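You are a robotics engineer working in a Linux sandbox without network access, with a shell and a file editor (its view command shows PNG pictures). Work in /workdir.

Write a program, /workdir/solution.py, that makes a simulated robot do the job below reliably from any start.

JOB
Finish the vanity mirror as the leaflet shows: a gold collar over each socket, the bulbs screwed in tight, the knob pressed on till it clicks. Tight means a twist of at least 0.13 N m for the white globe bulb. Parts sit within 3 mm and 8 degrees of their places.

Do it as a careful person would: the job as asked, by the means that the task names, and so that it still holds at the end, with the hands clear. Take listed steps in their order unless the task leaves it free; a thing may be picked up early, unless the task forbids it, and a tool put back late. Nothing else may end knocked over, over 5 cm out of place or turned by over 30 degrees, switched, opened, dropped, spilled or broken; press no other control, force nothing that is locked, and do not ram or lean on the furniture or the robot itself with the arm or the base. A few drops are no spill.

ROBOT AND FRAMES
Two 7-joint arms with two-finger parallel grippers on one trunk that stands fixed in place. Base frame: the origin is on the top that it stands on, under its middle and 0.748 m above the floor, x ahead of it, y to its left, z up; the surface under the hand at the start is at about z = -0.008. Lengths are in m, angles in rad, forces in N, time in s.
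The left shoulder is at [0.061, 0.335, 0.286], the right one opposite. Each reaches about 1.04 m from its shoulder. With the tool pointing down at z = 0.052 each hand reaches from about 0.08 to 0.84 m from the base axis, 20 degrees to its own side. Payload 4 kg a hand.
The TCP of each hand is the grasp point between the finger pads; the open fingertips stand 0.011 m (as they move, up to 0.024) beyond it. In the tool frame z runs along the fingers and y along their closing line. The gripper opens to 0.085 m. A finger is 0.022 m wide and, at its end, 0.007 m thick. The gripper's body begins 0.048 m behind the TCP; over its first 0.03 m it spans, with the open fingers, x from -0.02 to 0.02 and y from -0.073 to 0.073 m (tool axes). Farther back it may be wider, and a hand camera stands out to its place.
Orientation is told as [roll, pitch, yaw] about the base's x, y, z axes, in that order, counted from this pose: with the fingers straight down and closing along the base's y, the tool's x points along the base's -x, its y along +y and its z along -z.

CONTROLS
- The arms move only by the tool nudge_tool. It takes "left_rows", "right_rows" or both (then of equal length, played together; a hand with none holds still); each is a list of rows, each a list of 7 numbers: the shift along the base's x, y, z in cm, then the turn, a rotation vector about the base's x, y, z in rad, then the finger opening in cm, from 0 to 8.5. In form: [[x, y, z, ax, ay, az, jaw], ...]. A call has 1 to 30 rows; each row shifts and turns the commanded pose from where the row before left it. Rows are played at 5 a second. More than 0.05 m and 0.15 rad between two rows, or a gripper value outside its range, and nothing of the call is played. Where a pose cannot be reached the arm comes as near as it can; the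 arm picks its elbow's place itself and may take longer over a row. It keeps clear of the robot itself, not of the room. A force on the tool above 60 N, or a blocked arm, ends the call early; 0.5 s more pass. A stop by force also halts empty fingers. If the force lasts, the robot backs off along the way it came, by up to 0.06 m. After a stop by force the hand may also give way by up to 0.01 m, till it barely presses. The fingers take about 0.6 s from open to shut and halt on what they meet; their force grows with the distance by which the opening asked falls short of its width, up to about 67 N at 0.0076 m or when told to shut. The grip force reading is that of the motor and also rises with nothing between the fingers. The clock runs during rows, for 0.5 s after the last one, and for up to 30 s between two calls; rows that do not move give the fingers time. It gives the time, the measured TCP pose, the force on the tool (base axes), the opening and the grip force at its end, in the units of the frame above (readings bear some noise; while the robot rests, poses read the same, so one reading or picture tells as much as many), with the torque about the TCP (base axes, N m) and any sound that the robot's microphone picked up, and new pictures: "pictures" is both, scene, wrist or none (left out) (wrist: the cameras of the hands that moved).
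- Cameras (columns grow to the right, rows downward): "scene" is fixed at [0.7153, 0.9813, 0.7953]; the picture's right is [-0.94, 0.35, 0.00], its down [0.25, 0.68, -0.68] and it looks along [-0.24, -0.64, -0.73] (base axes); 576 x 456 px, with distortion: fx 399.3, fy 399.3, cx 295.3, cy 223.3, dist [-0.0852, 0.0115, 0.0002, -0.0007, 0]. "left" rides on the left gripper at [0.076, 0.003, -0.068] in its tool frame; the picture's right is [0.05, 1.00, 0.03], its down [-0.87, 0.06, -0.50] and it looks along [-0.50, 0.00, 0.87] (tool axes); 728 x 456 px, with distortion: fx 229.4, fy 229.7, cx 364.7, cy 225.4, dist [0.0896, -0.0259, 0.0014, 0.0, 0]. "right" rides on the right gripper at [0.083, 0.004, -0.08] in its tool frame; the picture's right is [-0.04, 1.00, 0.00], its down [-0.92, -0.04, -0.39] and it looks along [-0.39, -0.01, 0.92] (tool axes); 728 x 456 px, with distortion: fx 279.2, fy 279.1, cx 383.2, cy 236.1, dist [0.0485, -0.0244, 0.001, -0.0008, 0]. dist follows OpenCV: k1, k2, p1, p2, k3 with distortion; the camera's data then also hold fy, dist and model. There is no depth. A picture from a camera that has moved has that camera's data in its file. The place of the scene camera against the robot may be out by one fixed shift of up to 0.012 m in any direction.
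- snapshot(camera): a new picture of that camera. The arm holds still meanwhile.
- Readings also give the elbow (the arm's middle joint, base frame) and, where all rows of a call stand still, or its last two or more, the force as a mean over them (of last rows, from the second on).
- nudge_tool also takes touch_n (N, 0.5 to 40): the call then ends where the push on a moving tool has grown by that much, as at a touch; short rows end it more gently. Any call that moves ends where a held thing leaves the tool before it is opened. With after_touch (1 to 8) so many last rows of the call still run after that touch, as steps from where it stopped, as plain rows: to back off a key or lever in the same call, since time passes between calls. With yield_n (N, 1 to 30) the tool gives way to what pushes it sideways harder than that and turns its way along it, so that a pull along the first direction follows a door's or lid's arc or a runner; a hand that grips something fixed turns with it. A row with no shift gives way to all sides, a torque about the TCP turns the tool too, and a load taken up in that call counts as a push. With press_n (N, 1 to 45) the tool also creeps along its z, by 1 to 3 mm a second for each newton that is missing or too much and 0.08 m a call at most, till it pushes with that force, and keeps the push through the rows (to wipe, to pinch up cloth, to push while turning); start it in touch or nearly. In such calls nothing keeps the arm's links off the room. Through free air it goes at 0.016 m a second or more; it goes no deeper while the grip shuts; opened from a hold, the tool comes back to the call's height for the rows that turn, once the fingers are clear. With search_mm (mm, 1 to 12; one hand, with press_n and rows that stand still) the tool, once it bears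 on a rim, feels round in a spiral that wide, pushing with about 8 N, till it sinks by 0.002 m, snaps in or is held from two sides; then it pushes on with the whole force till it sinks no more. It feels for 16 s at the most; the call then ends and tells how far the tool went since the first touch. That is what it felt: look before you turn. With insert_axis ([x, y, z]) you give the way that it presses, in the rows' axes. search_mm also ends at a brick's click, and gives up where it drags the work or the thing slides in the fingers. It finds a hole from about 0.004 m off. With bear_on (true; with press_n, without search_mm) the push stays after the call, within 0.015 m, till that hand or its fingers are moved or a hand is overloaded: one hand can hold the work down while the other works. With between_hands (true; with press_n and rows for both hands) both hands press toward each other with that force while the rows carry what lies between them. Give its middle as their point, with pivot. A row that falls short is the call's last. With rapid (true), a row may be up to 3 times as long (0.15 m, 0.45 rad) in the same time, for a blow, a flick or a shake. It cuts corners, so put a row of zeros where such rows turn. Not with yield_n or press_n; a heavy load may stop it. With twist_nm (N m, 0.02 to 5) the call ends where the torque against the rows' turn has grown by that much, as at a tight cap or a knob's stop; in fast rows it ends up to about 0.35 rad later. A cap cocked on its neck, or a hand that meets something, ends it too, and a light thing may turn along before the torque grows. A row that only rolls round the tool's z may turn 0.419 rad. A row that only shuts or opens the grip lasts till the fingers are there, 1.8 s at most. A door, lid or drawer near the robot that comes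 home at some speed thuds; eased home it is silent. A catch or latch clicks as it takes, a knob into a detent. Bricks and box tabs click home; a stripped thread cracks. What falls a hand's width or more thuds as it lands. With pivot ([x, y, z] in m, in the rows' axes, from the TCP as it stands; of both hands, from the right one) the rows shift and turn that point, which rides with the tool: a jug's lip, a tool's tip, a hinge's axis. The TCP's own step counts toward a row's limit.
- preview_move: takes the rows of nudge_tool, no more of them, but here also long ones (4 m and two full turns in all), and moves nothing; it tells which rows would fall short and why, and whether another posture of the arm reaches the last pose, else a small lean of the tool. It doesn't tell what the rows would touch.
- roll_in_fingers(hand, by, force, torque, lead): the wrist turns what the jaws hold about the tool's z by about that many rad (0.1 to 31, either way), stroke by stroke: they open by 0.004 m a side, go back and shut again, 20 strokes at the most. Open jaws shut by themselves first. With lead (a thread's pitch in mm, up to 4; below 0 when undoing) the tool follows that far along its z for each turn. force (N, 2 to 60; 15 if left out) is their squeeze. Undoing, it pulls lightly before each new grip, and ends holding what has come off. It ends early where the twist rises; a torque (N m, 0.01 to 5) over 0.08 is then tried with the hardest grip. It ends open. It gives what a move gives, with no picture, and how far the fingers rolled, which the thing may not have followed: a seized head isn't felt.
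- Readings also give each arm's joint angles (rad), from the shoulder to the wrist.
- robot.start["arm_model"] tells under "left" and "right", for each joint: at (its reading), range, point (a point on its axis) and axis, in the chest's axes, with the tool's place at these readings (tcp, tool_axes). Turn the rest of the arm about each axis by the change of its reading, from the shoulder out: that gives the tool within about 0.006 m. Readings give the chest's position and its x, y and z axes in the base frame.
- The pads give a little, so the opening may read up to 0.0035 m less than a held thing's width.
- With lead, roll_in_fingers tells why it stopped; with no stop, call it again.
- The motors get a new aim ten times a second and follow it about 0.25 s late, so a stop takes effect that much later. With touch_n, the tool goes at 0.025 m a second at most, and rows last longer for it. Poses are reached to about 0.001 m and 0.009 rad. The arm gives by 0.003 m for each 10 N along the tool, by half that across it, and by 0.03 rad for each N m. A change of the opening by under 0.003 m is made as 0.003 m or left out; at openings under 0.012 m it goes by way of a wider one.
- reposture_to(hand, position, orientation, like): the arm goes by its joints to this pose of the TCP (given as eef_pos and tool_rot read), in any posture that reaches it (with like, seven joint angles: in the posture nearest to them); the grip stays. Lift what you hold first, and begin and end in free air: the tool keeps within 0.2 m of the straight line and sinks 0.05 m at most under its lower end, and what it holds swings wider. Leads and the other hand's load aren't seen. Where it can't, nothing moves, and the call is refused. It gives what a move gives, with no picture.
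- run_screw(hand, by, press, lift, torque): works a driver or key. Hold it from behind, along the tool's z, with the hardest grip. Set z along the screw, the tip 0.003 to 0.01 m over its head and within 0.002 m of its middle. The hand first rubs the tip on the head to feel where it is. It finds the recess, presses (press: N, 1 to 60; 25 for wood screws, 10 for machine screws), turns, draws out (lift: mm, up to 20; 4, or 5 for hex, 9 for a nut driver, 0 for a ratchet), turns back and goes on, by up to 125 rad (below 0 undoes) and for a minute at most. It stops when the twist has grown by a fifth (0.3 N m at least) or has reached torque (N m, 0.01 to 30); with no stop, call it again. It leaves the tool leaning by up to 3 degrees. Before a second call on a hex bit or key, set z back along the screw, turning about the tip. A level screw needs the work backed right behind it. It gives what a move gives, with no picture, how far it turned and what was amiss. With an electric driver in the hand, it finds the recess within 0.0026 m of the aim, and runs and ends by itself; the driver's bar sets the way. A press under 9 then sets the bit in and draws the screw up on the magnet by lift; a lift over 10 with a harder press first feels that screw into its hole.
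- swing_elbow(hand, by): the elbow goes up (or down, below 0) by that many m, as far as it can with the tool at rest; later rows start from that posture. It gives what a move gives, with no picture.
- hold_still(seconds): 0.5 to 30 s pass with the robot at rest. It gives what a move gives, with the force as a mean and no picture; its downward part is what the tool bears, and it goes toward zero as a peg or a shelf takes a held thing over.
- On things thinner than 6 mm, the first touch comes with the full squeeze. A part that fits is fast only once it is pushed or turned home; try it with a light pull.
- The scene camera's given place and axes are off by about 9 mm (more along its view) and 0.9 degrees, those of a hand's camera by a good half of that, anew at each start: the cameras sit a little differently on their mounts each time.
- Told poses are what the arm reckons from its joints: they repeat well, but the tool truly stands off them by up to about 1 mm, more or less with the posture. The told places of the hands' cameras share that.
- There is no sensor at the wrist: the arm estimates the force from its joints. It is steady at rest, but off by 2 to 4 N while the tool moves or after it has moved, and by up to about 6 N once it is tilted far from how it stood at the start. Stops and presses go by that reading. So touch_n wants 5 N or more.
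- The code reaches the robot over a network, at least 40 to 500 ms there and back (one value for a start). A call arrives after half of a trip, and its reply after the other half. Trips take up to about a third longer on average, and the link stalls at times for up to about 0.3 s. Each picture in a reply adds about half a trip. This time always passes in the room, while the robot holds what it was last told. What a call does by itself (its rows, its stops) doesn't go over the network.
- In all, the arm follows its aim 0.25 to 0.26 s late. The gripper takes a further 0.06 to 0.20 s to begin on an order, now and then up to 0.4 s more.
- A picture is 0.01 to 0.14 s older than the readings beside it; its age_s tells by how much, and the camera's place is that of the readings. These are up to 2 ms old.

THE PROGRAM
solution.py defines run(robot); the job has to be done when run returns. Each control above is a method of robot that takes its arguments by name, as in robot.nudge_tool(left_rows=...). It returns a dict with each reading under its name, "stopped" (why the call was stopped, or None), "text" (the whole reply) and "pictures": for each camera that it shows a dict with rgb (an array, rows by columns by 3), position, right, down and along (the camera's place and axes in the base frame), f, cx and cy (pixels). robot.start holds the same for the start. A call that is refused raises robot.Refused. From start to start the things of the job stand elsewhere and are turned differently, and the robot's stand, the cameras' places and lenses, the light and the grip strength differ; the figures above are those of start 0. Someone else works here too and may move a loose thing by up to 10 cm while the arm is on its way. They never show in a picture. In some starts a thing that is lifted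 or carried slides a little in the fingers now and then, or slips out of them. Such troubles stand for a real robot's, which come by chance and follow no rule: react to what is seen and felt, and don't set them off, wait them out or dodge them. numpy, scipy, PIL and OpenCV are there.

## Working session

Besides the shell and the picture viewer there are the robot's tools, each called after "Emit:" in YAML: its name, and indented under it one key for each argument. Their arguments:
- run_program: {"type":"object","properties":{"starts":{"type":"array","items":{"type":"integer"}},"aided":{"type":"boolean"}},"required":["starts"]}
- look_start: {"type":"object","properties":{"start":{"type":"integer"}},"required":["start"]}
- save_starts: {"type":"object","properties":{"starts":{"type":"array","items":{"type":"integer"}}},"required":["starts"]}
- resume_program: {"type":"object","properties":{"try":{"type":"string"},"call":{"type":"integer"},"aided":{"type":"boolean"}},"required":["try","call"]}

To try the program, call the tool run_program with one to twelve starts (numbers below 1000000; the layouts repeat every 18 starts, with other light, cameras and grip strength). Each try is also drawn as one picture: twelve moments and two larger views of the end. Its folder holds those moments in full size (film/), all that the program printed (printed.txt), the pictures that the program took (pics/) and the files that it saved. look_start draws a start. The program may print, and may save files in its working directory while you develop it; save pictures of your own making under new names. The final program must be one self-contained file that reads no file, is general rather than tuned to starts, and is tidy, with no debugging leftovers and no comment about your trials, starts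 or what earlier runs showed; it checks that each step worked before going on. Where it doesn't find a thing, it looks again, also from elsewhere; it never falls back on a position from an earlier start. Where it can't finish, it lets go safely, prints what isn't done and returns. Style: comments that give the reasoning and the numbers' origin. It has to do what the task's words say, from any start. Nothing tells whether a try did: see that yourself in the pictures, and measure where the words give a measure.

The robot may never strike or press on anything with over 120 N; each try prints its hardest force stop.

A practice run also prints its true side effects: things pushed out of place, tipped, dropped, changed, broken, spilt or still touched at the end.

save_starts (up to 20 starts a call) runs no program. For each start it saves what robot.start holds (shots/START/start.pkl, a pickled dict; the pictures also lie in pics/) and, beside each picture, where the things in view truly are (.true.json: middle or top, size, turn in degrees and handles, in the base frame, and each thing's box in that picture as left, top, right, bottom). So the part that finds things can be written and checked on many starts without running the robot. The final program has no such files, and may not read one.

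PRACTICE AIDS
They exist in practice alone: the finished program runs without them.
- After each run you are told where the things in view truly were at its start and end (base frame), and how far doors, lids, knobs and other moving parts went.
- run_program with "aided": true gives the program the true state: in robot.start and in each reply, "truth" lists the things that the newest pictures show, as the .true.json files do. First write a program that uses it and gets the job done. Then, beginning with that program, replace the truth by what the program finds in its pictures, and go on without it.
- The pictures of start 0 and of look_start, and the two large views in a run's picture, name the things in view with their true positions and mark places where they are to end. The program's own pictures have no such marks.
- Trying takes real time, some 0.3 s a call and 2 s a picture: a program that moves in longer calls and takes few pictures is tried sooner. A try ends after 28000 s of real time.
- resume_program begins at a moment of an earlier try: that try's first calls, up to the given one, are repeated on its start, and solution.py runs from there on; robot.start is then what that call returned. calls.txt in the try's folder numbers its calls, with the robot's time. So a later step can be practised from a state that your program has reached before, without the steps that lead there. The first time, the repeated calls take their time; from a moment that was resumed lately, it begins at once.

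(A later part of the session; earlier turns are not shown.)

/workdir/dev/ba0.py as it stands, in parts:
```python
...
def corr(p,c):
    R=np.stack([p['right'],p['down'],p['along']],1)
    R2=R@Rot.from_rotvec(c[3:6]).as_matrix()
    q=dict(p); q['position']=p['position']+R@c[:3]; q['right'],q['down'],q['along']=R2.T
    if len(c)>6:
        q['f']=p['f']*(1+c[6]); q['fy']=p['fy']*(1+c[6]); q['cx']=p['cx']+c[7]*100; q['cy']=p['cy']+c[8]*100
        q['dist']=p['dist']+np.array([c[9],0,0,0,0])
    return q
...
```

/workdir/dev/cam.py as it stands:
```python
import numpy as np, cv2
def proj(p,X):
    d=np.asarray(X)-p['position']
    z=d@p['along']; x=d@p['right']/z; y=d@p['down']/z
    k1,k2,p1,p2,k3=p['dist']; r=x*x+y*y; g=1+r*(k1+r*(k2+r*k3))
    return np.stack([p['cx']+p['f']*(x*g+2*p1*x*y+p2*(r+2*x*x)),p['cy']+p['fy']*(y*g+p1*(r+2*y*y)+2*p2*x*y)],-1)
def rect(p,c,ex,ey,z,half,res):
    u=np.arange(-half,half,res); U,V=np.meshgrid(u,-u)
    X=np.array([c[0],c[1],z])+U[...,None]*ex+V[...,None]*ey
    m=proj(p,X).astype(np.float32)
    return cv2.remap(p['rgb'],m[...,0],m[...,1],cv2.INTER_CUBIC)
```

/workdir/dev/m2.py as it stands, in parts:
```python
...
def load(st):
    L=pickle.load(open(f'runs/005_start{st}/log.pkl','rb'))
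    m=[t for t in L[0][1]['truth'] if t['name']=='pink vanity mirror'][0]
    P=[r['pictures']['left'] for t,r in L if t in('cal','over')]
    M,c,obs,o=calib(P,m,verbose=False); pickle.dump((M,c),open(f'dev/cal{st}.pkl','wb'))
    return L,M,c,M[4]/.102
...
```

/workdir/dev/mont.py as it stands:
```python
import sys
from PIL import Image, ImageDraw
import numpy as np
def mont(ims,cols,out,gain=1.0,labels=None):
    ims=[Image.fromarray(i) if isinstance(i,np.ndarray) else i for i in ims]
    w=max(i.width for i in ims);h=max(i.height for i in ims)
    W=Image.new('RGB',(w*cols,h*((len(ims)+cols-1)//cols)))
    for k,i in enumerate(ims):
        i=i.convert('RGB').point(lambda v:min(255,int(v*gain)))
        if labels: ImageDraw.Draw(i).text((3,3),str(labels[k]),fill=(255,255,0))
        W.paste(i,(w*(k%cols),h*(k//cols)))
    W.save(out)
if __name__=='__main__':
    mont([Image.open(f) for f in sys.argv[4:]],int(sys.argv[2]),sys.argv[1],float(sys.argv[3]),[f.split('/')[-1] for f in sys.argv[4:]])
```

View /workdir/start0/pics/000_scene.png

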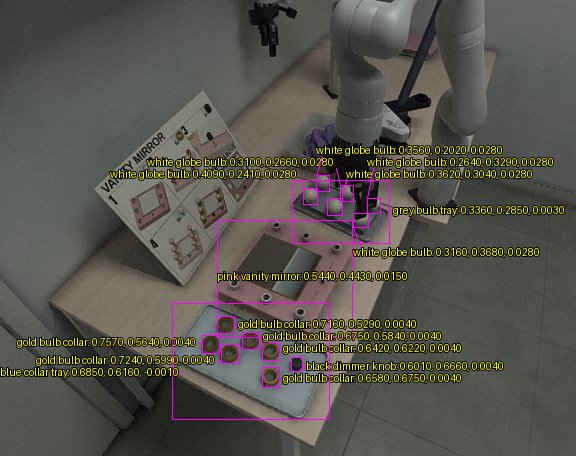

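```bash
cd /workdir && python3 - <<'E'
import sys; sys.path.insert(0,'dev')
import pickle, numpy as np
from mont import mont
ims=[];lab=[]
for st in [0,1,4,7,9,12]:
    L=pickle.load(open(f'runs/005_start{st}/log.pkl','rb'))
    if st==0: print([(t,list(r.get('pictures',{}))) for t,r in L])
    for t,r in L:
        if t=='over' and r.get('pictures'): ims.append(r['pictures']['left']['rgb']); lab.append(st); break
mont(ims,2,'v/a.png',1.0,lab)
L=pickle.load(open(f'runs/005_start0/log.pkl','rb'))
for t in L[0][1]['truth']: print(t)
E
cat dev/e2.py
```

```text
[('start', ['scene', 'right', 'left']), ('over', ['left']), ('cal', ['left']), ('cal', ['left']), ('cal', ['left']), ('cal', ['left']), ('cal', ['left']), ('cal', ['left']), ('cal', ['left']), ('cal', ['left']), ('high black dimmer knob', ['left']), ('hover black dimmer knob', ['left']), ('', []), ('grip', ['left']), ('held black dimmer knob', ['left']), ('', []), ('grip', []), ('', []), ('high gold bulb collar', ['left']), ('hover gold bulb collar', ['left']), ('', []), ('grip', ['left']), ('held gold bulb collar', ['left']), ('', []), ('grip', []), ('', []), ('high white globe bulb', ['left']), ('hover white globe bulb', ['left']), ('', []), ('grip', ['left']), ('held white globe bulb', ['left']), ('', []), ('grip', []), ('', [])]
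{'name': 'pink vanity mirror', 'centre': [0.544, 0.443, 0.015], 'size': [0.255, 0.236, 0.045], 'yaw': -136.0, 'tilt': 0, 'foot_top_z': [-0.008, 0.038]}
{'name': 'gold bulb collar', 'centre': [0.658, 0.675, 0.004], 'size': [0.035, 0.035, 0.016], 'yaw': -64.0, 'tilt': 0, 'foot_top_z': [-0.004, 0.012]}
{'name': 'gold bulb collar', 'centre': [0.724, 0.599, 0.004], 'size': [0.035, 0.035, 0.016], 'yaw': 96.0, 'tilt': 0, 'foot_top_z': [-0.004, 0.012]}
{'name': 'gold bulb collar', 'centre': [0.757, 0.564, 0.004], 'size': [0.035, 0.035, 0.016], 'yaw': -8.0, 'tilt': 0, 'foot_top_z': [-0.004, 0.012]}
{'name': 'gold bulb collar', 'centre': [0.642, 0.622, 0.004], 'size': [0.035, 0.035, 0.016], 'yaw': 139.0, 'tilt': 0, 'foot_top_z': [-0.004, 0.012]}
{'name': 'gold bulb collar', 'centre': [0.675, 0.584, 0.004], 'size': [0.035, 0.035, 0.016], 'yaw': 72.0, 'tilt': 0, 'foot_top_z': [-0.004, 0.012]}
{'name': 'gold bulb collar', 'centre': [0.716, 0.529, 0.004], 'size': [0.035, 0.035, 0.016], 'yaw': -154.0, 'tilt': 0, 'foot_top_z': [-0.004, 0.012]}
{'name': 'white globe bulb', 'centre': [0.316, 0.368, 0.028], 'size': [0.039, 0.039, 0.061], 'yaw': 157.0, 'tilt': 0, 'foot_top_z': [-0.002, 0.059]}
{'name': 'white globe bulb', 'centre': [0.362, 0.304, 0.028], 'size': [0.039, 0.039, 0.061], 'yaw': 79.0, 'tilt': 0, 'foot_top_z': [-0.002, 0.059]}
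{'name': 'white globe bulb', 'centre': [0.409, 0.241, 0.028], 'size': [0.039, 0.039, 0.061], 'yaw': 38.0, 'tilt': 0, 'foot_top_z': [-0.002, 0.059]}
{'name': 'white globe bulb', 'centre': [0.264, 0.329, 0.028], 'size': [0.039, 0.039, 0.061], 'yaw': -88.0, 'tilt': 0, 'foot_top_z': [-0.002, 0.059]}
{'name': 'white globe bulb', 'centre': [0.31, 0.266, 0.028], 'size': [0.039, 0.039, 0.061], 'yaw': 144.0, 'tilt': 0, 'foot_top_z': [-0.002, 0.059]}
{'name': 'white globe bulb', 'centre': [0.356, 0.202, 0.028], 'size': [0.039, 0.039, 0.061], 'yaw': -105.0, 'tilt': 0, 'foot_top_z': [-0.002, 0.059]}
{'name': 'black dimmer knob', 'centre': [0.601, 0.666, 0.004], 'size': [0.024, 0.024, 0.017], 'yaw': 90.0, 'tilt': 0, 'foot_top_z': [-0.004, 0.013]}
{'name': 'grey bulb tray', 'centre': [0.336, 0.285, 0.003], 'size': [0.133, 0.246, 0.022], 'yaw': -144.0, 'tilt': 0, 'foot_top_z': [-0.008, 0.014]}
{'name': 'blue collar tray', 'centre': [0.685, 0.616, -0.001], 'size': [0.146, 0.302, 0.012], 'yaw': -134.0, 'tilt': 0, 'foot_top_z': [-0.008, 0.005]}
def rpy(yaw,pitch=0,roll=0): return [roll,pitch,yaw]
def run(robot):
    a=A(robot)
    try:
        st=robot.start
        m=things(st,'pink vanity mirror')[0]
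        c=np.array(m['centre']); top=m['foot_top_z'][1]
        y0=-0.75
        def view(yaw,h,pitch=0,roll=0,ahead=0.0,tag='cal'):
            R=toolR(rpy(yaw,pitch,roll))
            # line of sight 12 deg from tool z
            d=R@np.array([-np.sin(0.2),0,np.cos(0.2)])
            cam=np.array([c[0],c[1],top])-d*h
            a.go(cam-R@np.array([.079,0,-.078]),rpy(yaw,pitch,roll),pictures='wrist',settle=2,tag=tag); a.show(tag); print(a.last['left_joint angles'])
        view(y0,0.36,tag='over')
        view(y0+1.5,0.21)
        view(y0,0.21)
        view(y0-1.57,0.21)
        view(y0-3.14,0.21)
        view(y0-3.14,0.21,0.45)
        view(y0-1.57,0.21,0.45)
        view(y0,0.21,0.45)
        view(y0,0.23,-0.25)
        for name,dz,op in [('black dimmer knob',0.027,3.6),('gold bulb collar',0.026,4.4),('white globe bulb',0.049,5.2)]:
            L=things(st,name); t=min(L,key=lambda t:np.hypot(t['centre'][0]-.06,t['centre'][1]-.33)); k=t['centre']; z=t['foot_top_z'][0]+dz
            a.go([k[0],k[1],z+0.10],rpy(y0),pictures='wrist',jaw=8.5,settle=1,tag='high '+name); a.show()
            t=min(things(a.last,name),key=lambda t:np.hypot(t['centre'][0]-k[0],t['centre'][1]-k[1])); print(k,t); k=t['centre']
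            a.go([k[0],k[1],z+0.035],rpy(y0),pictures='wrist',jaw=op,settle=1,tag='hover '+name); a.show()
            t=min(things(a.last,name),key=lambda t:np.hypot(t['centre'][0]-k[0],t['centre'][1]-k[1])); print(k,t); k=t['centre']
            a.go([k[0],k[1],z],rpy(y0),touch_n=8); a.show('down')
            a.grip(t['size'][0]*100-0.4,3,pictures='wrist'); a.show('grip'); print(a.last['text'].split('\n')[0:1], t['size'])
            a.go([k[0],k[1],z+0.07],rpy(y0),pictures='wrist',settle=1,tag='held '+name); a.show('up')
            a.go([k[0],k[1],z],rpy(y0),touch_n=8); a.show('down')
            a.grip(op,3); a.show('open')
            a.go([k[0],k[1],0.15],rpy(y0)); a.show('up')
    finally:
        a.save()
```

View /workdir/v/a.png

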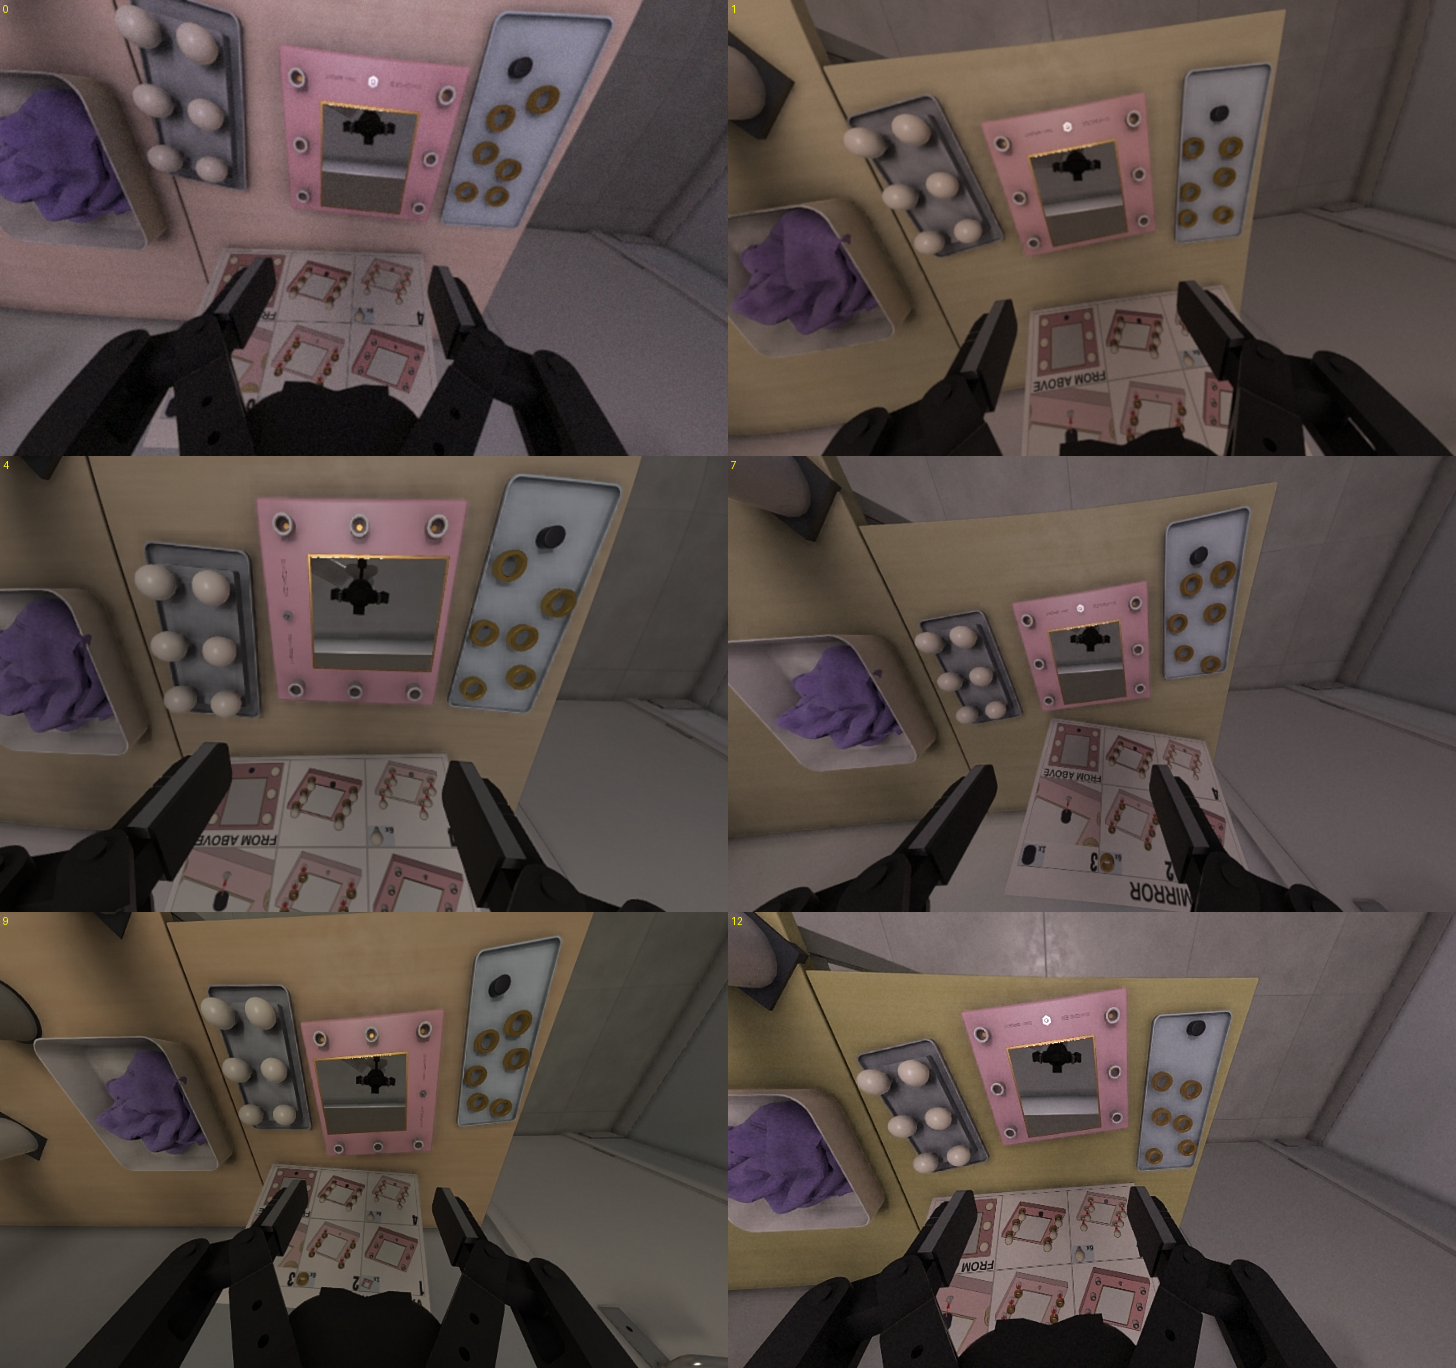

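```bash
cd /workdir && python3 - <<'E'
import sys; sys.path.insert(0,'dev')
import pickle, numpy as np, cv2
from mont import mont
from cam import proj
from ba0 import corr
ims=[];lab=[]
for st in [0,4,7,9]:
    L=pickle.load(open(f'runs/005_start{st}/log.pkl','rb'))
    M,c=pickle.load(open(f'dev/cal{st}.pkl','rb'))
    for t,r in L:
        if t.startswith(('held','hover')):
            p=corr(r['pictures']['left'],c); u,v=proj(p,np.array(r['left_eef_pos'])-[0,0,.035]).astype(int)
            h=int(p['f']*.42)
            im=cv2.getRectSubPix(p['rgb'],(2*h,2*h),(float(u),float(v)))
            ims.append(cv2.resize(im,(300,300),interpolation=cv2.INTER_CUBIC)); lab.append(f'{st} {t}')
mont(ims,6,'v/a.png',1.5,lab)
E
```

```text
(no output)
```

View /workdir/v/a.png

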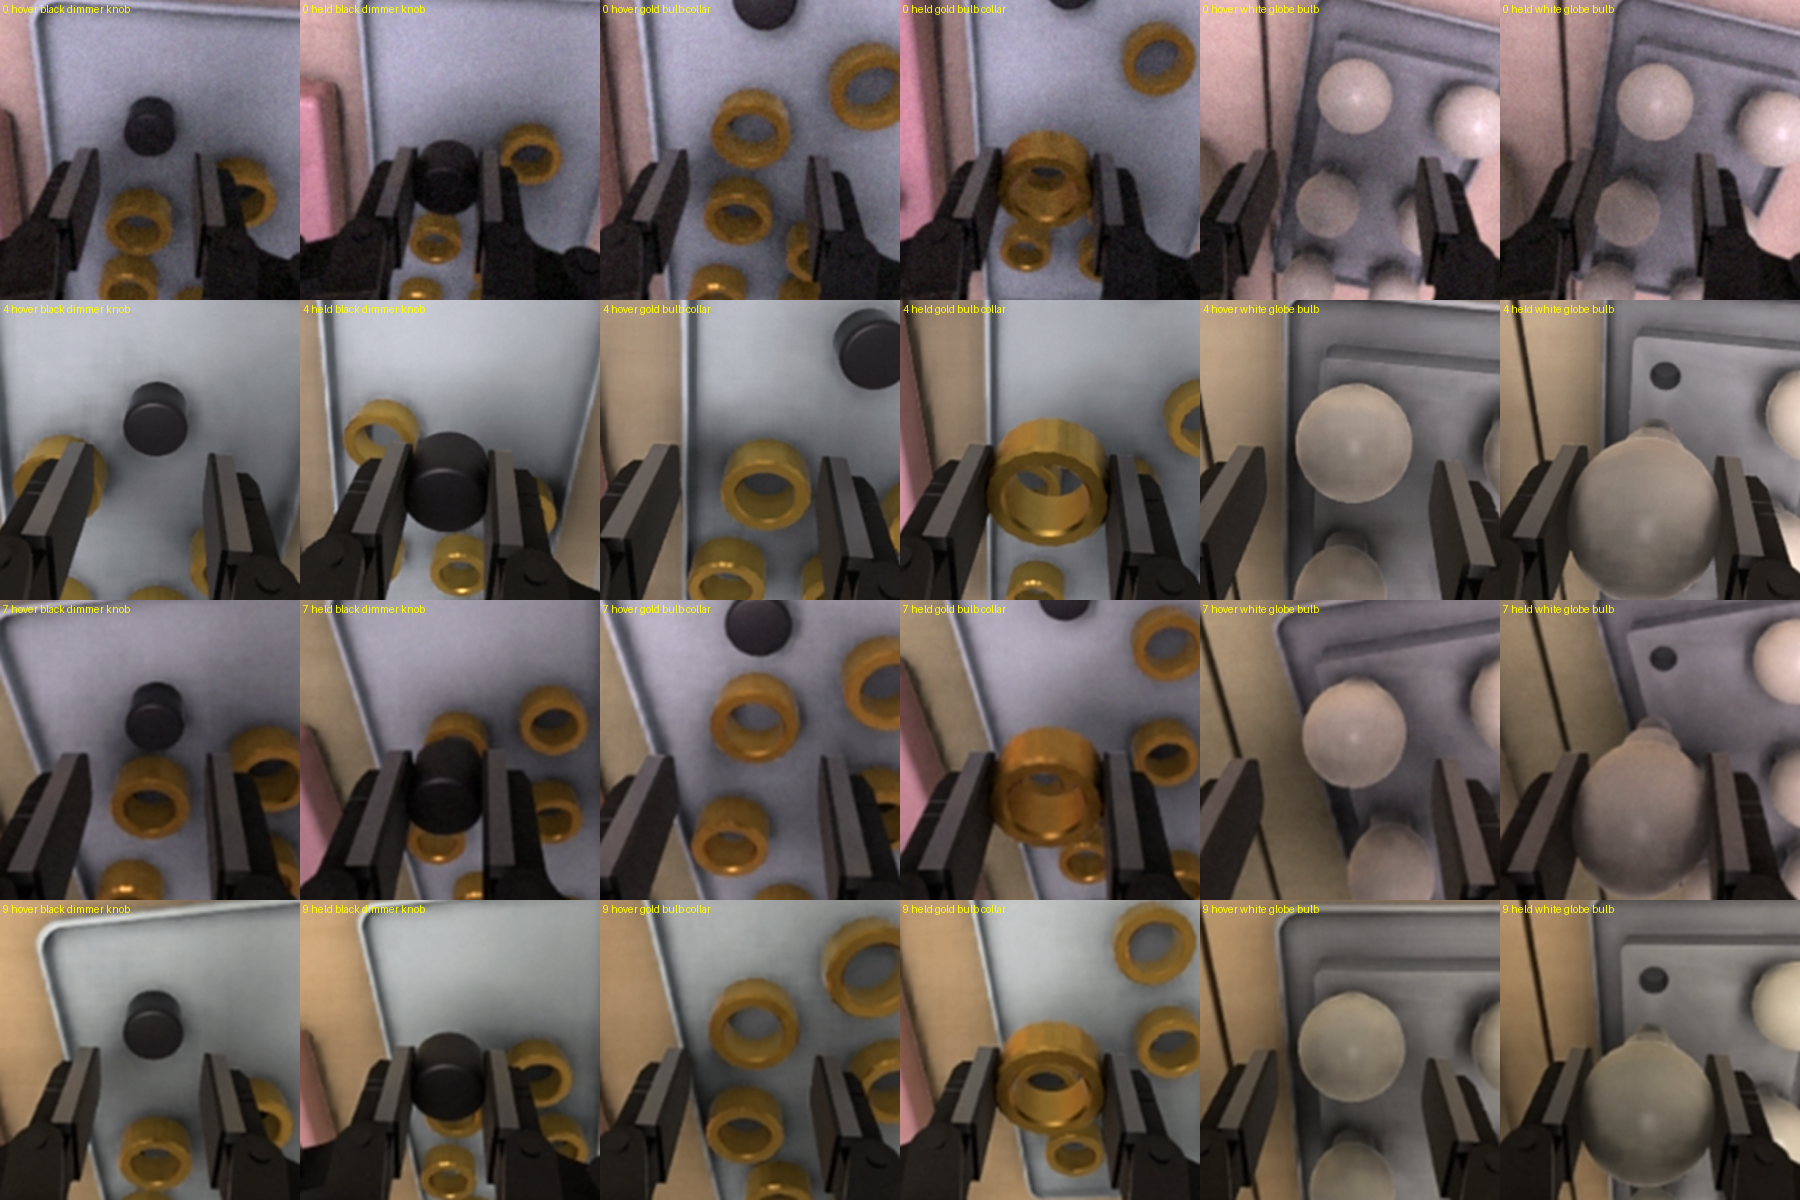

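```bash
cd /workdir && python3 - <<'E'
import pickle, numpy as np
np.set_printoptions(precision=4,suppress=True,linewidth=200)
for s in [0,5,11,23]:
    st=pickle.load(open(f'shots/{s}/start.pkl','rb'))
    m=st['arm_model']['left']
    if s==0: print(m if not isinstance(m,dict) else {k:v for k,v in m.items()}); print([k for k in st])
    print(s,st['chest position'],st['left_eef_pos'],st['left_tool_rot'],st['left_joint angles'])
for s in range(18):
    st=pickle.load(open(f'shots/{s}/start.pkl','rb'))
    print(s,st['left_eef_pos'],st['left_tool_rot'],np.array(st['pictures']['scene']['position']),st['pictures']['scene']['rgb'].shape,round(st['pictures']['scene']['f']),st['pictures']['left']['dist'],st['pictures']['left'].get('model'))
E
ls shots/0/pics; head -c 600 shots/0/pics/*scene.true.json
```

```text
{'at': [0.11606, 0.32865, 0.7573, 1.65021, -0.23579, 1.25472, -2.45254], 'range': [[-3.05433, 3.05433], [-2.19911, 2.19911], [-3.05433, 3.05433], [0.03491, 2.53073], [-3.05433, 3.05433], [-2.04204, 2.04204], [-3.05433, 3.05433]], 'point': [[0.06, 0.33, -0.1283], [0.0606, 0.3353, 0.0], [0.1288, 0.3338, 0.1992], [0.1998, 0.3209, 0.3969], [0.3566, 0.4416, 0.3311], [0.4345, 0.5054, 0.2983], [0.435, 0.5055, 0.1309]], 'axis': [[0.0, 0.0, -1.0], [0.1158, 0.9933, 0.0], [0.3206, -0.0374, 0.9465], [-0.5617, 0.7971, 0.2217], [0.7349, 0.6038, -0.3089], [-0.6349, 0.7726, -0.0004], [0.0018, 0.001, -1.0]], 'slides': [False, False, False, False, False, False, False], 'tcp': [0.4352, 0.5056, -0.0112], 'tool_axes': [[-1.0, 0.0011, -0.0018], [0.0011, 1.0, 0.001], [0.0018, 0.001, -1.0]]}
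['stopped', 'text', 'time_s', 'left_eef_pos', 'left_tool_rot', 'left_force', 'left_ft_torque', 'left_gripper_width', 'left_gripper_force', 'left_joint angles', 'left_elbow', 'right_eef_pos', 'right_tool_rot', 'right_force', 'right_ft_torque', 'right_gripper_width', 'right_gripper_force', 'right_joint angles', 'right_elbow', 'chest position', 'chest axes', 'pictures', 'arm_model']
0 [0.0001, -0.0001, 0.2858] [0.4352, 0.5056, 0.2746] [0.002, -0.002, -0.001] [0.117, 0.328, 0.757, 1.651, -0.236, 1.255, -2.452]
5 [-0.0, 0.0001, 0.2858] [0.4617, 0.6002, 0.2995] [0.0, -0.002, 0.0] [-0.297, 0.447, 0.478, 1.344, -0.204, 1.398, -2.372]
11 [-0.0001, -0.0002, 0.2857] [0.4424, 0.6092, 0.3119] [0.004, -0.002, -0.002] [-0.332, 0.412, 0.469, 1.354, -0.183, 1.415, -2.346]
23 [0.0001, 0.0001, 0.2856] [0.5042, 0.5261, 0.2691] [0.002, -0.003, 0.002] [-0.031, 0.485, 0.621, 1.419, -0.286, 1.323, -2.477]
0 [0.4352, 0.5056, 0.2746] [0.002, -0.002, -0.001] [0.7153 0.9813 0.7953] (456, 576, 3) 399 [ 0.0896 -0.0259  0.0014  0.      0.    ] radial
1 [0.4274, 0.458, 0.3146] [-0.002, 0.0, 0.0] [0.6175 1.3651 1.0722] (456, 576, 3) 569 [ 0.0515 -0.0142 -0.0007  0.002   0.    ] radial
2 [0.4854, 0.5756, 0.2562] [0.002, -0.002, -0.001] [0.5862 1.1508 0.6348] (456, 576, 3) 512 [ 0.0188 -0.0038  0.0002  0.0013  0.    ] radial
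3 [0.4004, 0.4607, 0.3275] [0.0, 0.002, -0.002] [0.5297 1.1734 0.6317] (456, 576, 3) 502 [ 0.0829 -0.0249 -0.0001 -0.0005  0.    ] radial
4 [0.4627, 0.6292, 0.3124] [0.0, 0.0, 0.0] [0.7281 1.5849 1.2418] (456, 576, 3) 575 [ 0.0346 -0.0177 -0.0008  0.0003  0.    ] radial
5 [0.4617, 0.6002, 0.2995] [0.0, -0.002, 0.0] [1.0358 1.7071 1.0052] (456, 576, 3) 563 [ 0.0216  0.0064 -0.0011 -0.0014  0.    ] radial
6 [0.4481, 0.5425, 0.3016] [0.0, 0.0, -0.002] [-0.0089  0.2019  0.808 ] (456, 576, 3) 563 [ 0.0512  0.0052 -0.0011 -0.0006  0.    ] radial
7 [0.4116, 0.5769, 0.2932] [0.0, -0.002, 0.002] [0.7938 0.9495 0.8078] (456, 576, 3) 409 [ 0.0404 -0.0027  0.0006  0.0008  0.    ] radial
8 [0.4393, 0.6114, 0.2887] [0.002, 0.0, 0.0] [0.8831 1.3419 0.8488] (456, 576, 3) 563 [ 0.0688 -0.0286 -0.      0.0008  0.    ] radial
9 [0.3534, 0.5181, 0.343] [0.0, 0.0, 0.0] [0.7222 1.2275 1.0254] (456, 576, 3) 556 [ 0.0187 -0.0024 -0.002  -0.0003  0.    ] radial
10 [0.4171, 0.4779, 0.3327] [0.0, -0.002, 0.002] [0.6979 0.9202 0.9264] (456, 576, 3) 420 [ 0.0143 -0.0037  0.0013  0.0005  0.    ] radial
11 [0.4424, 0.6092, 0.3119] [0.004, -0.002, -0.002] [0.4755 1.0306 0.8082] (456, 576, 3) 575 [ 0.0735 -0.0283  0.0006  0.0002  0.    ] radial
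12 [0.3911, 0.49, 0.3358] [0.0, 0.0, 0.0] [0.5121 1.1947 0.6985] (456, 576, 3) 524 [ 0.031  -0.0056 -0.0009  0.0004  0.    ] radial
13 [0.4367, 0.5238, 0.2934] [0.0, -0.002, 0.0] [-0.046   0.0692  0.7532] (456, 576, 3) 523 [ 0.0588 -0.0037 -0.0012  0.001   0.    ] radial
14 [0.3636, 0.4827, 0.3278] [0.0, 0.0, 0.002] [0.7923 1.0598 0.6368] (456, 576, 3) 405 [ 0.0275 -0.009   0.0004  0.0019  0.    ] radial
15 [0.4267, 0.5422, 0.3493] [0.002, 0.002, -0.002] [0.4016 0.9889 0.8844] (456, 576, 3) 543 [ 0.045  -0.0191  0.0012 -0.0001  0.    ] radial
16 [0.4024, 0.4268, 0.3451] [0.002, 0.0, 0.0] [0.7727 0.9398 0.7989] (456, 576, 3) 410 [ 0.0508 -0.0024 -0.0001  0.0014  0.    ] radial
17 [0.4592, 0.5441, 0.3082] [0.0, 0.0, 0.0] [0.6305 1.0094 0.825 ] (456, 576, 3) 538 [ 0.0277 -0.012  -0.0014 -0.002   0.    ] radial
000_left.json
000_left.png
000_left.true.json
000_right.json
000_right.png
000_right.true.json
000_scene.json
000_scene.png
000_scene.true.json
{"time_s": 0.0, "things": [{"name": "pink vanity mirror", "centre": [0.544, 0.443, 0.015], "size": [0.255, 0.236, 0.045], "yaw": -136.0, "tilt": 0, "foot_top_z": [-0.008, 0.038], "box": [217, 220, 352, 337]}, {"name": "gold bulb collar", "centre": [0.658, 0.675, 0.004], "size": [0.035, 0.035, 0.016], "yaw": -64.0, "tilt": 0, "foot_top_z": [-0.004, 0.012], "box": [262, 367, 279, 387]}, {"name": "gold bulb collar", "centre": [0.724, 0.599, 0.004], "size": [0.035, 0.035, 0.016], "yaw": 96.0, "tilt": 0, "foot_top_z": [-0.004, 0.012], "box": [221, 344, 239, 363]}, {"name": "gold bulb collar", "cent
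```

```bash
mkdir -p /workdir/src && cd /workdir && cat > src/p1.py <<'E'
"""Finishes the vanity mirror with the left arm, in the leaflet's order: collars, knob, bulbs.

The hand's camera first calibrates itself on the mirror's six sockets, which also gives the
table's height and the size of the kit.  Each part is then measured from close by, gripped,
measured again in the fingers, lowered by touch and checked in a last picture.  A step that
fails starts over from a new look at the table.

Lengths are in metres.  Sizes are those of the kit at scale 1, measured in close-up pictures;
all parts of one kit share one scale, which the calibration finds.
"""
from dataclasses import dataclass, replace
from functools import cached_property

import cv2
import numpy as np
from scipy import ndimage
from scipy.optimize import least_squares
from scipy.spatial.transform import Rotation

MM = 0.001
UP = np.array([0.0, 0.0, 1.0])

# The mirror, in its own axes: heights count from the table, the shaft lies toward -y.
TABLE_GUESS = -0.008                    # the task's figure, good to about 1 cm
MIRROR_HALF = (130 * MM, 120 * MM)
GLASS = (-74 * MM, 74 * MM, -63 * MM, 109 * MM)     # outer edge of its gold frame
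SOCKETS = np.array([[x, y] for x in (-102, 102) for y in (-85, 0, 85)]) * MM
SHAFT = np.array([0, -92]) * MM
FACE, NUT_TOP, SHAFT_TOP, BORE_TOP, SOCKET_TOP = np.array([28, 30, 38.7, 44.5, 46]) * MM

# Colours are compared as logarithms of R, G and B: differences between neighbouring patches
# then depend neither on the exposure nor on the camera's colour cast.
LIGHT = np.float32([1, 1, 1]) / 3
YELLOW = np.float32([0.5, 0.5, -1])
PINK = np.float32([1.2, -2, 0.8])


@dataclass(frozen=True)
class Shape:
    """An upright cylinder, or with no height a ball.  Its place is that of its middle."""
    name: str
    radius: float
    half_height: float


BORE = Shape("socket", 7.3 * MM, 0.01 * MM)
COLLAR = Shape("collar", 18 * MM, 8 * MM)
KNOB = Shape("knob", 12 * MM, 8.5 * MM)
BULB = Shape("bulb", 20 * MM, 0.0)


def unit(vectors):
    return vectors / np.linalg.norm(vectors, axis=-1, keepdims=True)


def heading(angle):
    """Level unit vectors at these angles from the base's x."""
    return np.stack([np.cos(angle), np.sin(angle), np.zeros_like(angle)], -1)


def ring(count):
    return heading(np.arange(count) * 2 * np.pi / count)


def apart(a, b):
    """Distance seen from above."""
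    return np.linalg.norm(np.asarray(a)[..., :2] - np.asarray(b)[..., :2], axis=-1)


def grid(middle, half, step, yaw=0.0):
    """A level square of points; rows run along its y, columns along its x."""
    count = round(half / step)
    ticks = np.arange(-count, count + 1) * step
    return (middle + ticks[None, :, None] * heading(yaw)
            + ticks[:, None, None] * heading(yaw + np.pi / 2))


def robust_solve(matrix, values, spread):
    """Least squares that shrugs off stray edges; spread is each unknown's expected size."""
    weights = np.ones(len(values))
    for tolerance in np.array([2, 1, 0.6, 0.4, 0.3, 0.3, 0.3]) * MM:
        rows = np.vstack([matrix * weights[:, None], np.diag(MM / np.asarray(spread))])
        wanted = np.r_[values * weights, np.zeros(len(spread))]
        answer = np.linalg.lstsq(rows, wanted, rcond=None)[0]
        misses = values - matrix @ answer
        weights = 1 / np.hypot(1, misses / tolerance)
    return answer, misses


@dataclass(frozen=True)
class Mirror:
    x: float
    y: float
    table: float
    yaw: float
    scale: float

    def point(self, xy, height):
        """Base frame place of points given in the mirror's own axes."""
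        xy = np.asarray(xy, float)
        offset = (xy[..., :1] * heading(self.yaw) + xy[..., 1:] * heading(self.yaw + np.pi / 2)
                  + height * UP)
        return np.array([self.x, self.y, self.table]) + self.scale * offset

    def level(self, height):
        return self.table + self.scale * height

    def covers(self, points, margin=0.0):
        offset = (points - self.point((0, 0), 0)) / self.scale
        return ((abs(offset @ heading(self.yaw)) < MIRROR_HALF[0] + margin)
                & (abs(offset @ heading(self.yaw + np.pi / 2)) < MIRROR_HALF[1] + margin))


# ---------------------------------------------------------------------------------- seeing

def fingertip(opening):
    """How far the fingertips stand beyond the TCP: they swing back as the jaws open."""
    return np.interp(opening, [0.024, 0.035, 0.045, 0.06, 0.085],
                     [0.0237, 0.0228, 0.0215, 0.0187, 0.011])


class View:
    """One picture and the place it was taken from.  What the hand hides reads as NaN."""

    def __init__(self, picture, mount=np.zeros(6), hand=None):
        self.picture = picture
        self.hand = hand                # TCP, tool axes and opening, for the hand's camera
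        self.remount(mount)

    def remount(self, mount):
        """Corrects the told camera pose by a shift and a turn in the camera's own axes."""
        told = np.stack([self.picture[axis] for axis in ("right", "down", "along")], 1)
        self.eye = self.picture["position"] + told @ mount[:3]
        self.axes = told @ Rotation.from_rotvec(mount[3:]).as_matrix()

    def pixels(self, points):
        lens = self.picture
        local = (points - self.eye.astype(points.dtype)) @ self.axes.astype(points.dtype)
        depth = np.maximum(local[..., 2], MM)
        x, y = local[..., 0] / depth, local[..., 1] / depth
        k1, k2, p1, p2, k3 = map(float, lens["dist"])
        r2 = np.minimum(x * x + y * y, 3.0)     # farther out the polynomial folds back
        gain = 1 + r2 * (k1 + r2 * (k2 + r2 * k3)) + 2 * p1 * y + 2 * p2 * x
        return np.stack([float(lens["cx"]) + float(lens["f"]) * (x * gain + p2 * r2),
                         float(lens["cy"]) + float(lens["fy"]) * (y * gain + p1 * r2)], -1)

    def behind_hand(self):
        """Pixels whose rays meet the fingers or the gripper's body, with 2 mm to spare."""
        lens = self.picture
        rows, columns = lens["rgb"].shape[:2]
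        tcp, tool, opening = self.hand
        mask = np.zeros((rows, columns), np.uint8)
        tip, inner = fingertip(opening) + 2 * MM, opening / 2 - MM
        blocks = [(-0.075, 0.075, -0.06, -0.04, 0.04)]      # y from, y to, z from, z to, half x
        for side in (-1, 1):
            blocks += [(side * inner, side * (inner + 0.011), -0.04, tip, 0.013),
                       (side * inner, side * (inner + 0.02), -0.04, tip - 0.018, 0.015),
                       (side * (inner - 0.012), side * (inner + 0.05), -0.06, tip - 0.042, 0.022)]
        for y0, y1, z0, z1, half in blocks:
            corners = np.array([[x, y, z] for x in (-half, half) for y in (y0, y1)
                                for z in (z0, z1)])
            outline = cv2.convexHull(np.int32(self.pixels(tcp + corners @ tool.T).round()))
            cv2.fillConvexPoly(mask, outline, 1)
        return mask > 0

    @cached_property
    def rgb(self):
        image = np.float32(self.picture["rgb"])
        if self.hand is not None:
            image[self.behind_hand()] = np.nan
        return image

    @cached_property
    def log(self):
        # The added 6 keeps the grain of black things small.
        return np.log(cv2.GaussianBlur(self.rgb, (3, 3), 0.8) + 6)

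    def sample(self, image, points):
        """The image's colours where these points (any array of them) are seen."""
        flat = np.float32(self.pixels(points)).reshape(len(points), -1, 2)
        colours = cv2.remap(image, np.clip(flat, -9, 9999), None, cv2.INTER_LINEAR,
                            borderValue=(np.nan,) * 3)
        return colours.reshape(points.shape)

    def edges(self, points, outward, span, any_colour=False):
        """How far outward of each point an edge lies, within span; NaN where none shows.

        Gold, black and a bore all hold less blue than what is round them.  A white globe
        may be lighter or darker than its ground, so there any change of colour counts.
        """
        pixel = np.linalg.norm(points.mean(0) - self.eye) / self.picture["f"]
        step = pixel / 4
        count = int(span / step) + 6
        offsets = np.arange(-count, count + 1) * step
        colours = self.sample(self.rgb, points[:, None] + offsets[:, None] * outward[:, None])
        slope = ndimage.gaussian_filter(colours, (0.7, 3, 0), order=(0, 1, 0), truncate=2,
                                        mode=("wrap", "nearest", "nearest"))[:, 5:-5]
        if any_colour:
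            slope = slope / (colours[:, 5:-5] + 6)
            strength = np.sqrt((slope @ LIGHT) ** 2 + (2 * slope @ YELLOW) ** 2
                               + (slope @ PINK) ** 2)
        else:
            strength = slope @ np.float32([0, 0.3, 0.7])
        strength = np.nan_to_num(strength, nan=-np.inf)
        best = np.clip(strength.argmax(1), 1, strength.shape[1] - 2)
        before, peak, after = (strength[np.arange(len(points)), best + i] for i in (-1, 0, 1))
        found = (peak > 0) & (peak >= np.maximum(before, after)) & (before + after > -np.inf)
        return np.where(found, offsets[5 + best], np.nan)


def outline(shape, scale, places, eye, count):
    """Points on a shape's outline as seen from eye, and the outward direction at each."""
    places = np.asarray(places)[..., None, :]
    around = ring(count).astype(places.dtype)
    sight = places - eye.astype(places.dtype)
    radius = float(shape.radius * scale)
    if shape.half_height:
        # Where the wall faces away its top edge bounds the shape, elsewhere its foot.
        away = (around * sight).sum(-1) + radius > 0
        points = places + radius * around
        points[..., 2] += np.where(away, 1, -1) * shape.half_height * scale
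        return points, np.broadcast_to(around, points.shape)
    sine = radius / np.linalg.norm(sight, axis=-1, keepdims=True)
    sight = unit(sight)
    across = unit(np.cross(sight, around[0]))
    rim = around[:, :1] * across + around[:, 1:2] * np.cross(sight, across)
    outward = np.sqrt(1 - sine ** 2) * rim - sine * sight
    return places + radius * outward, outward


def fit_shape(views, shape, scale, place, span=4 * MM, height_doubt=0.01 * MM):
    """Moves a shape onto its edges in the views.

    Returns its place and the share of its outline that is borne out within 0.7 mm.
    """
    place, growth, share = np.array(place, float), 0.0, 0.0
    for reach in (span, span / 2 + MM / 2, 1.5 * MM):
        rows, offsets = [], []
        for view in views:
            points, outward = outline(shape, scale, place, view.eye, 48)
            found = view.edges(points + growth * outward, outward, reach, shape is BULB)
            seen = ~np.isnan(found)
            if seen.any():
                # Only the part of a shift that is square to the line of sight shows.
                sight = points - view.eye
                normal = outward - UP * ((outward * sight).sum(1) / sight[:, 2])[:, None]
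                rows.append(np.c_[normal, np.ones(48)][seen])
                offsets.append(found[seen] + growth)
        if not rows:
            return place, 0.0
        answer, misses = robust_solve(np.vstack(rows), np.concatenate(offsets),
                                      [span, span, height_doubt, 0.3 * MM])
        place, growth = place + answer[:3], answer[3]
        share = np.sum(abs(misses) < 0.7 * MM) / (48 * len(rows))
    return place, share


def likeness(view, shape, scale, places):
    """How clearly the view shows the shape at each place: its contrast most of the way round."""
    points, outward = outline(shape, scale, np.float32(places), view.eye, 12)
    step = (view.sample(view.log, points - 2.5 * MM * outward)
            - view.sample(view.log, points + 2.5 * MM * outward))
    if shape is COLLAR:
        contrast = step @ YELLOW
    elif shape is BULB:
        contrast = np.sqrt(np.maximum(step @ LIGHT, 0) ** 2 + (step @ YELLOW) ** 2
                           + np.minimum(step @ PINK, 0) ** 2)
    else:
        contrast = -step @ LIGHT - abs(step @ YELLOW)
    ranked = np.sort(contrast, -1)                      # NaN sorts last
    return np.where(np.isnan(ranked[..., 8]), np.nan, ranked[..., 1:5].mean(-1))


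def spot_mirror(view, middle, half, table, scale):
    """The likeliest mirror within half of middle, to about 1 cm, and how clear it is.

    The mirror shows as three broad pink bands round glass that is not pink.
    """
    step = 5 * MM
    bands = [(-102, 0, 45, 225), (102, 0, 45, 225), (0, -92, 150, 45)]      # x, y, size in mm
    blanks = [(0, 23, 135, 160), (-145, 0, 15, 225), (145, 0, 15, 225),
              (0, -135, 245, 15), (0, 135, 245, 15)]
    middle = np.array([middle[0], middle[1], table + scale * FACE])
    best, best_score = None, -np.inf
    for yaw in np.radians(np.arange(0, 90, 3)):
        points = grid(middle, half, step * scale, yaw)
        pink = view.sample(view.log, np.float32(points)) @ PINK
        for quarter in range(4):
            seen = np.float32(~np.isnan(pink))
            filled = np.nan_to_num(pink)

            def mean(x, y, width, depth):
                size = (round(width * MM / step), round(depth * MM / step))
                total, share = (cv2.blur(layer, size, borderType=cv2.BORDER_CONSTANT)
                                for layer in (filled, seen))
                means = total / np.where(share > 0.3, share, np.nan)
                return np.roll(means, (-round(y * MM / step), -round(x * MM / step)), (0, 1))

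            inside = np.array([mean(*band) for band in bands])
            outside = np.array([mean(*blank) for blank in blanks])
            outside = np.where(np.isnan(outside), outside[0], outside)
            score = (inside.min(0) + inside.mean(0) - outside.max(0) - outside.mean(0)) / 2
            score = np.nan_to_num(score, nan=-1)
            at = np.unravel_index(score.argmax(), score.shape)
            if score[at] > best_score:
                best_score = score[at]
                best = Mirror(*points[at][:2], table, yaw + quarter * np.pi / 2, scale)
            points, pink = np.rot90(points), np.rot90(pink)
    return best, best_score


def fit_frame(view, mirror, span, scale_doubt=1e-6):
    """Moves the mirror onto the gold frame of its glass; also gives the share borne out."""
    left, right, low, high = GLASS
    corners = np.array([[left, low], [right, low], [right, high], [left, high], [left, low]])
    along = np.linspace(0.06, 0.94, 24)[:, None]
    frame = np.vstack([a + along * (b - a) for a, b in zip(corners, corners[1:])])
    share = 0.0
    for reach in (span, span / 3 + MM, 2 * MM):
        points = mirror.point(frame, FACE)
        outward = heading(mirror.yaw + np.repeat([-1, 0, 1, 2], 24) * np.pi / 2)
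        offsets = view.edges(points, outward, reach)
        seen = ~np.isnan(offsets)
        lever = points - mirror.point((0, 0), FACE)
        rows = np.c_[outward[:, :2], np.cross(lever, outward)[:, 2], (lever * outward).sum(1)]
        (dx, dy, turn, growth), misses = robust_solve(rows[seen], offsets[seen],
                                                      [span, span, 0.1, scale_doubt])
        mirror = Mirror(mirror.x + dx, mirror.y + dy, mirror.table, mirror.yaw + turn,
                        mirror.scale * (1 + growth))
        share = np.sum(abs(misses) < 1.5 * MM) / len(frame)
    return mirror, share


def find_bores(view, mirror, sockets, span):
    """Where the view shows the bores of these sockets, each looked for within span."""
    found = {}
    for socket in sockets:
        place = mirror.point(SOCKETS[socket], BORE_TOP)
        # Beyond 50 degrees from the vertical the near rim hides the bore's edge.
        if unit(view.eye - place)[2] < np.cos(np.radians(50)):
            continue
        places = grid(place, span, MM)
        score = np.nan_to_num(likeness(view, BORE, mirror.scale, places), nan=-1)
        at = np.unravel_index(score.argmax(), score.shape)
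        place, share = fit_shape([view], BORE, mirror.scale, places[at], 2 * MM)
        if score[at] > 0.15 and share > 0.75:
            found[socket] = place
    return found


def calibrate(views, mirror):
    """Fits the camera's mount and the mirror's place, height and scale to the six bores.

    The told place of the camera is out by many millimetres, but by the same in every
    picture; views from several sides and leans tell that error from the mirror's place.
    """
    mount = np.zeros(6)
    for rough in (True, False, False):
        sightings = []
        for view in views:
            guess = fit_frame(view, mirror, 16 * MM, 0.1)[0] if rough else mirror
            bores = find_bores(view, guess, range(6), (8 if rough else 2) * MM)
            sightings += [(view, socket, view.pixels(place)) for socket, place in bores.items()]
        if len(sightings) < 18:
            return None

        def misses(unknowns):
            bores = Mirror(*unknowns[:5]).point(SOCKETS, BORE_TOP)
            for view in views:
                view.remount(unknowns[5:])
            return np.concatenate([view.pixels(bores[socket]) - pixel
                                   for view, socket, pixel in sightings] + [10 * unknowns[5:]])

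        first = [mirror.x, mirror.y, mirror.table, mirror.yaw, mirror.scale, *mount]
        answer = least_squares(misses, first, loss="soft_l1", f_scale=0.5, x_scale=0.01).x
        error = np.median(abs(misses(answer)))
        mirror, mount = Mirror(*answer[:5]), answer[5:]
    return (mirror, mount, error, len(sightings)) if error < 0.6 else None
E
cat > dev/t1.py <<'E'
import sys; sys.path[:0]=['dev','src']
import pickle,time
from p1 import *
from mont import mont
np.set_printoptions(precision=4,suppress=True,linewidth=200)
def mkview(r,mount=np.zeros(6)):
    R=Rotation.from_euler('xyz',r['left_tool_rot']).as_matrix()@np.diag([-1.,1,-1])
    return View(r['pictures']['left'],mount,(np.array(r['left_eef_pos']),R,r['left_gripper_width']))
def merr(m,t): return '%.1f %.1f z%.1f yaw%.1f k%.3f'%((m.x-t['centre'][0])*1e3,(m.y-t['centre'][1])*1e3,(m.table-t['foot_top_z'][0])*1e3,(np.degrees(m.yaw)-t['yaw']+180)%360-180,m.scale/(t['size'][0]/.26))
if __name__=='__main__':
  ims=[]
  for st in [0,1,4,7,9,12]:
    L=pickle.load(open(f'runs/005_start{st}/log.pkl','rb'))
    t=[t for t in L[0][1]['truth'] if t['name']=='pink vanity mirror'][0]
    V=[mkview(r) for tg,r in L if tg in('over','cal')]
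    t0=time.time()
    m,s=spot_mirror(V[0],V[0].eye,0.45,TABLE_GUESS,1.0); print(st,'spot %.2f'%s,merr(m,t),'%.1fs'%(time.time()-t0))
    m,s=fit_frame(V[0],m,16*MM,0.1); print('  frame %.2f'%s,merr(m,t))
    t0=time.time()
    m,c,e,n=calibrate(V,m); print('  cal',n,'%.2f'%e,merr(m,t),c*1e3,'%.1fs'%(time.time()-t0))
    pickle.dump((m,c),open(f'dev/new{st}.pkl','wb'))
    for v in V[:5]:
        m2,s=fit_frame(v,m,5*MM,0.1); print('     %.2f'%s,np.round([(m2.x-m.x)*1e3,(m2.y-m.y)*1e3,np.degrees(m2.yaw-m.yaw),m2.scale/m.scale*100-100],2))
    for v in (V[0],[mkview(r,c) for tg,r in L if tg.startswith('held gold')][0]):
        v.remount(c); im=v.picture['rgb'].copy(); im[v.behind_hand(),1]+=60; ims.append(cv2.resize(im,None,fx=.6,fy=.6))
  mont(ims,4,'v/a.png')
E
python3 dev/t1.py
```

```text
0 spot 0.25 5.4 -9.5 z0.0 yaw-2.0 k1.020 0.4s
  frame 0.73 7.5 -7.3 z0.0 yaw0.3 k0.931
  cal 42 0.11 -0.2 -0.3 z0.5 yaw-0.7 k1.003 [  1.7673   1.0502 -21.154    3.4342  -3.429   10.952 ] 0.8s
     0.94 [-0.87  0.58 -0.05  0.23]
     0.90 [-0.48  0.41 -0.07  0.11]
     0.98 [ 0.04  0.26 -0.08  0.05]
     0.95 [-0.74  0.84 -0.05  0.4 ]
     0.52 [ 3.16 -0.79 -0.34 -1.42]
1 spot 0.31 -256.1 -438.3 z2.0 yaw-108.0 k1.032 0.4s
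  frame 0.22 -252.4 -444.6 z2.0 yaw-107.3 k1.012Traceback (most recent call last):
  File "/workdir/dev/t1.py", line 20, in <module>
    m,c,e,n=calibrate(V,m); print('  cal',n,'%.2f'%e,merr(m,t),c*1e3,'%.1fs'%(time.time()-t0))
    ^^^^^^^
TypeError: cannot unpack non-iterable NoneType object
```

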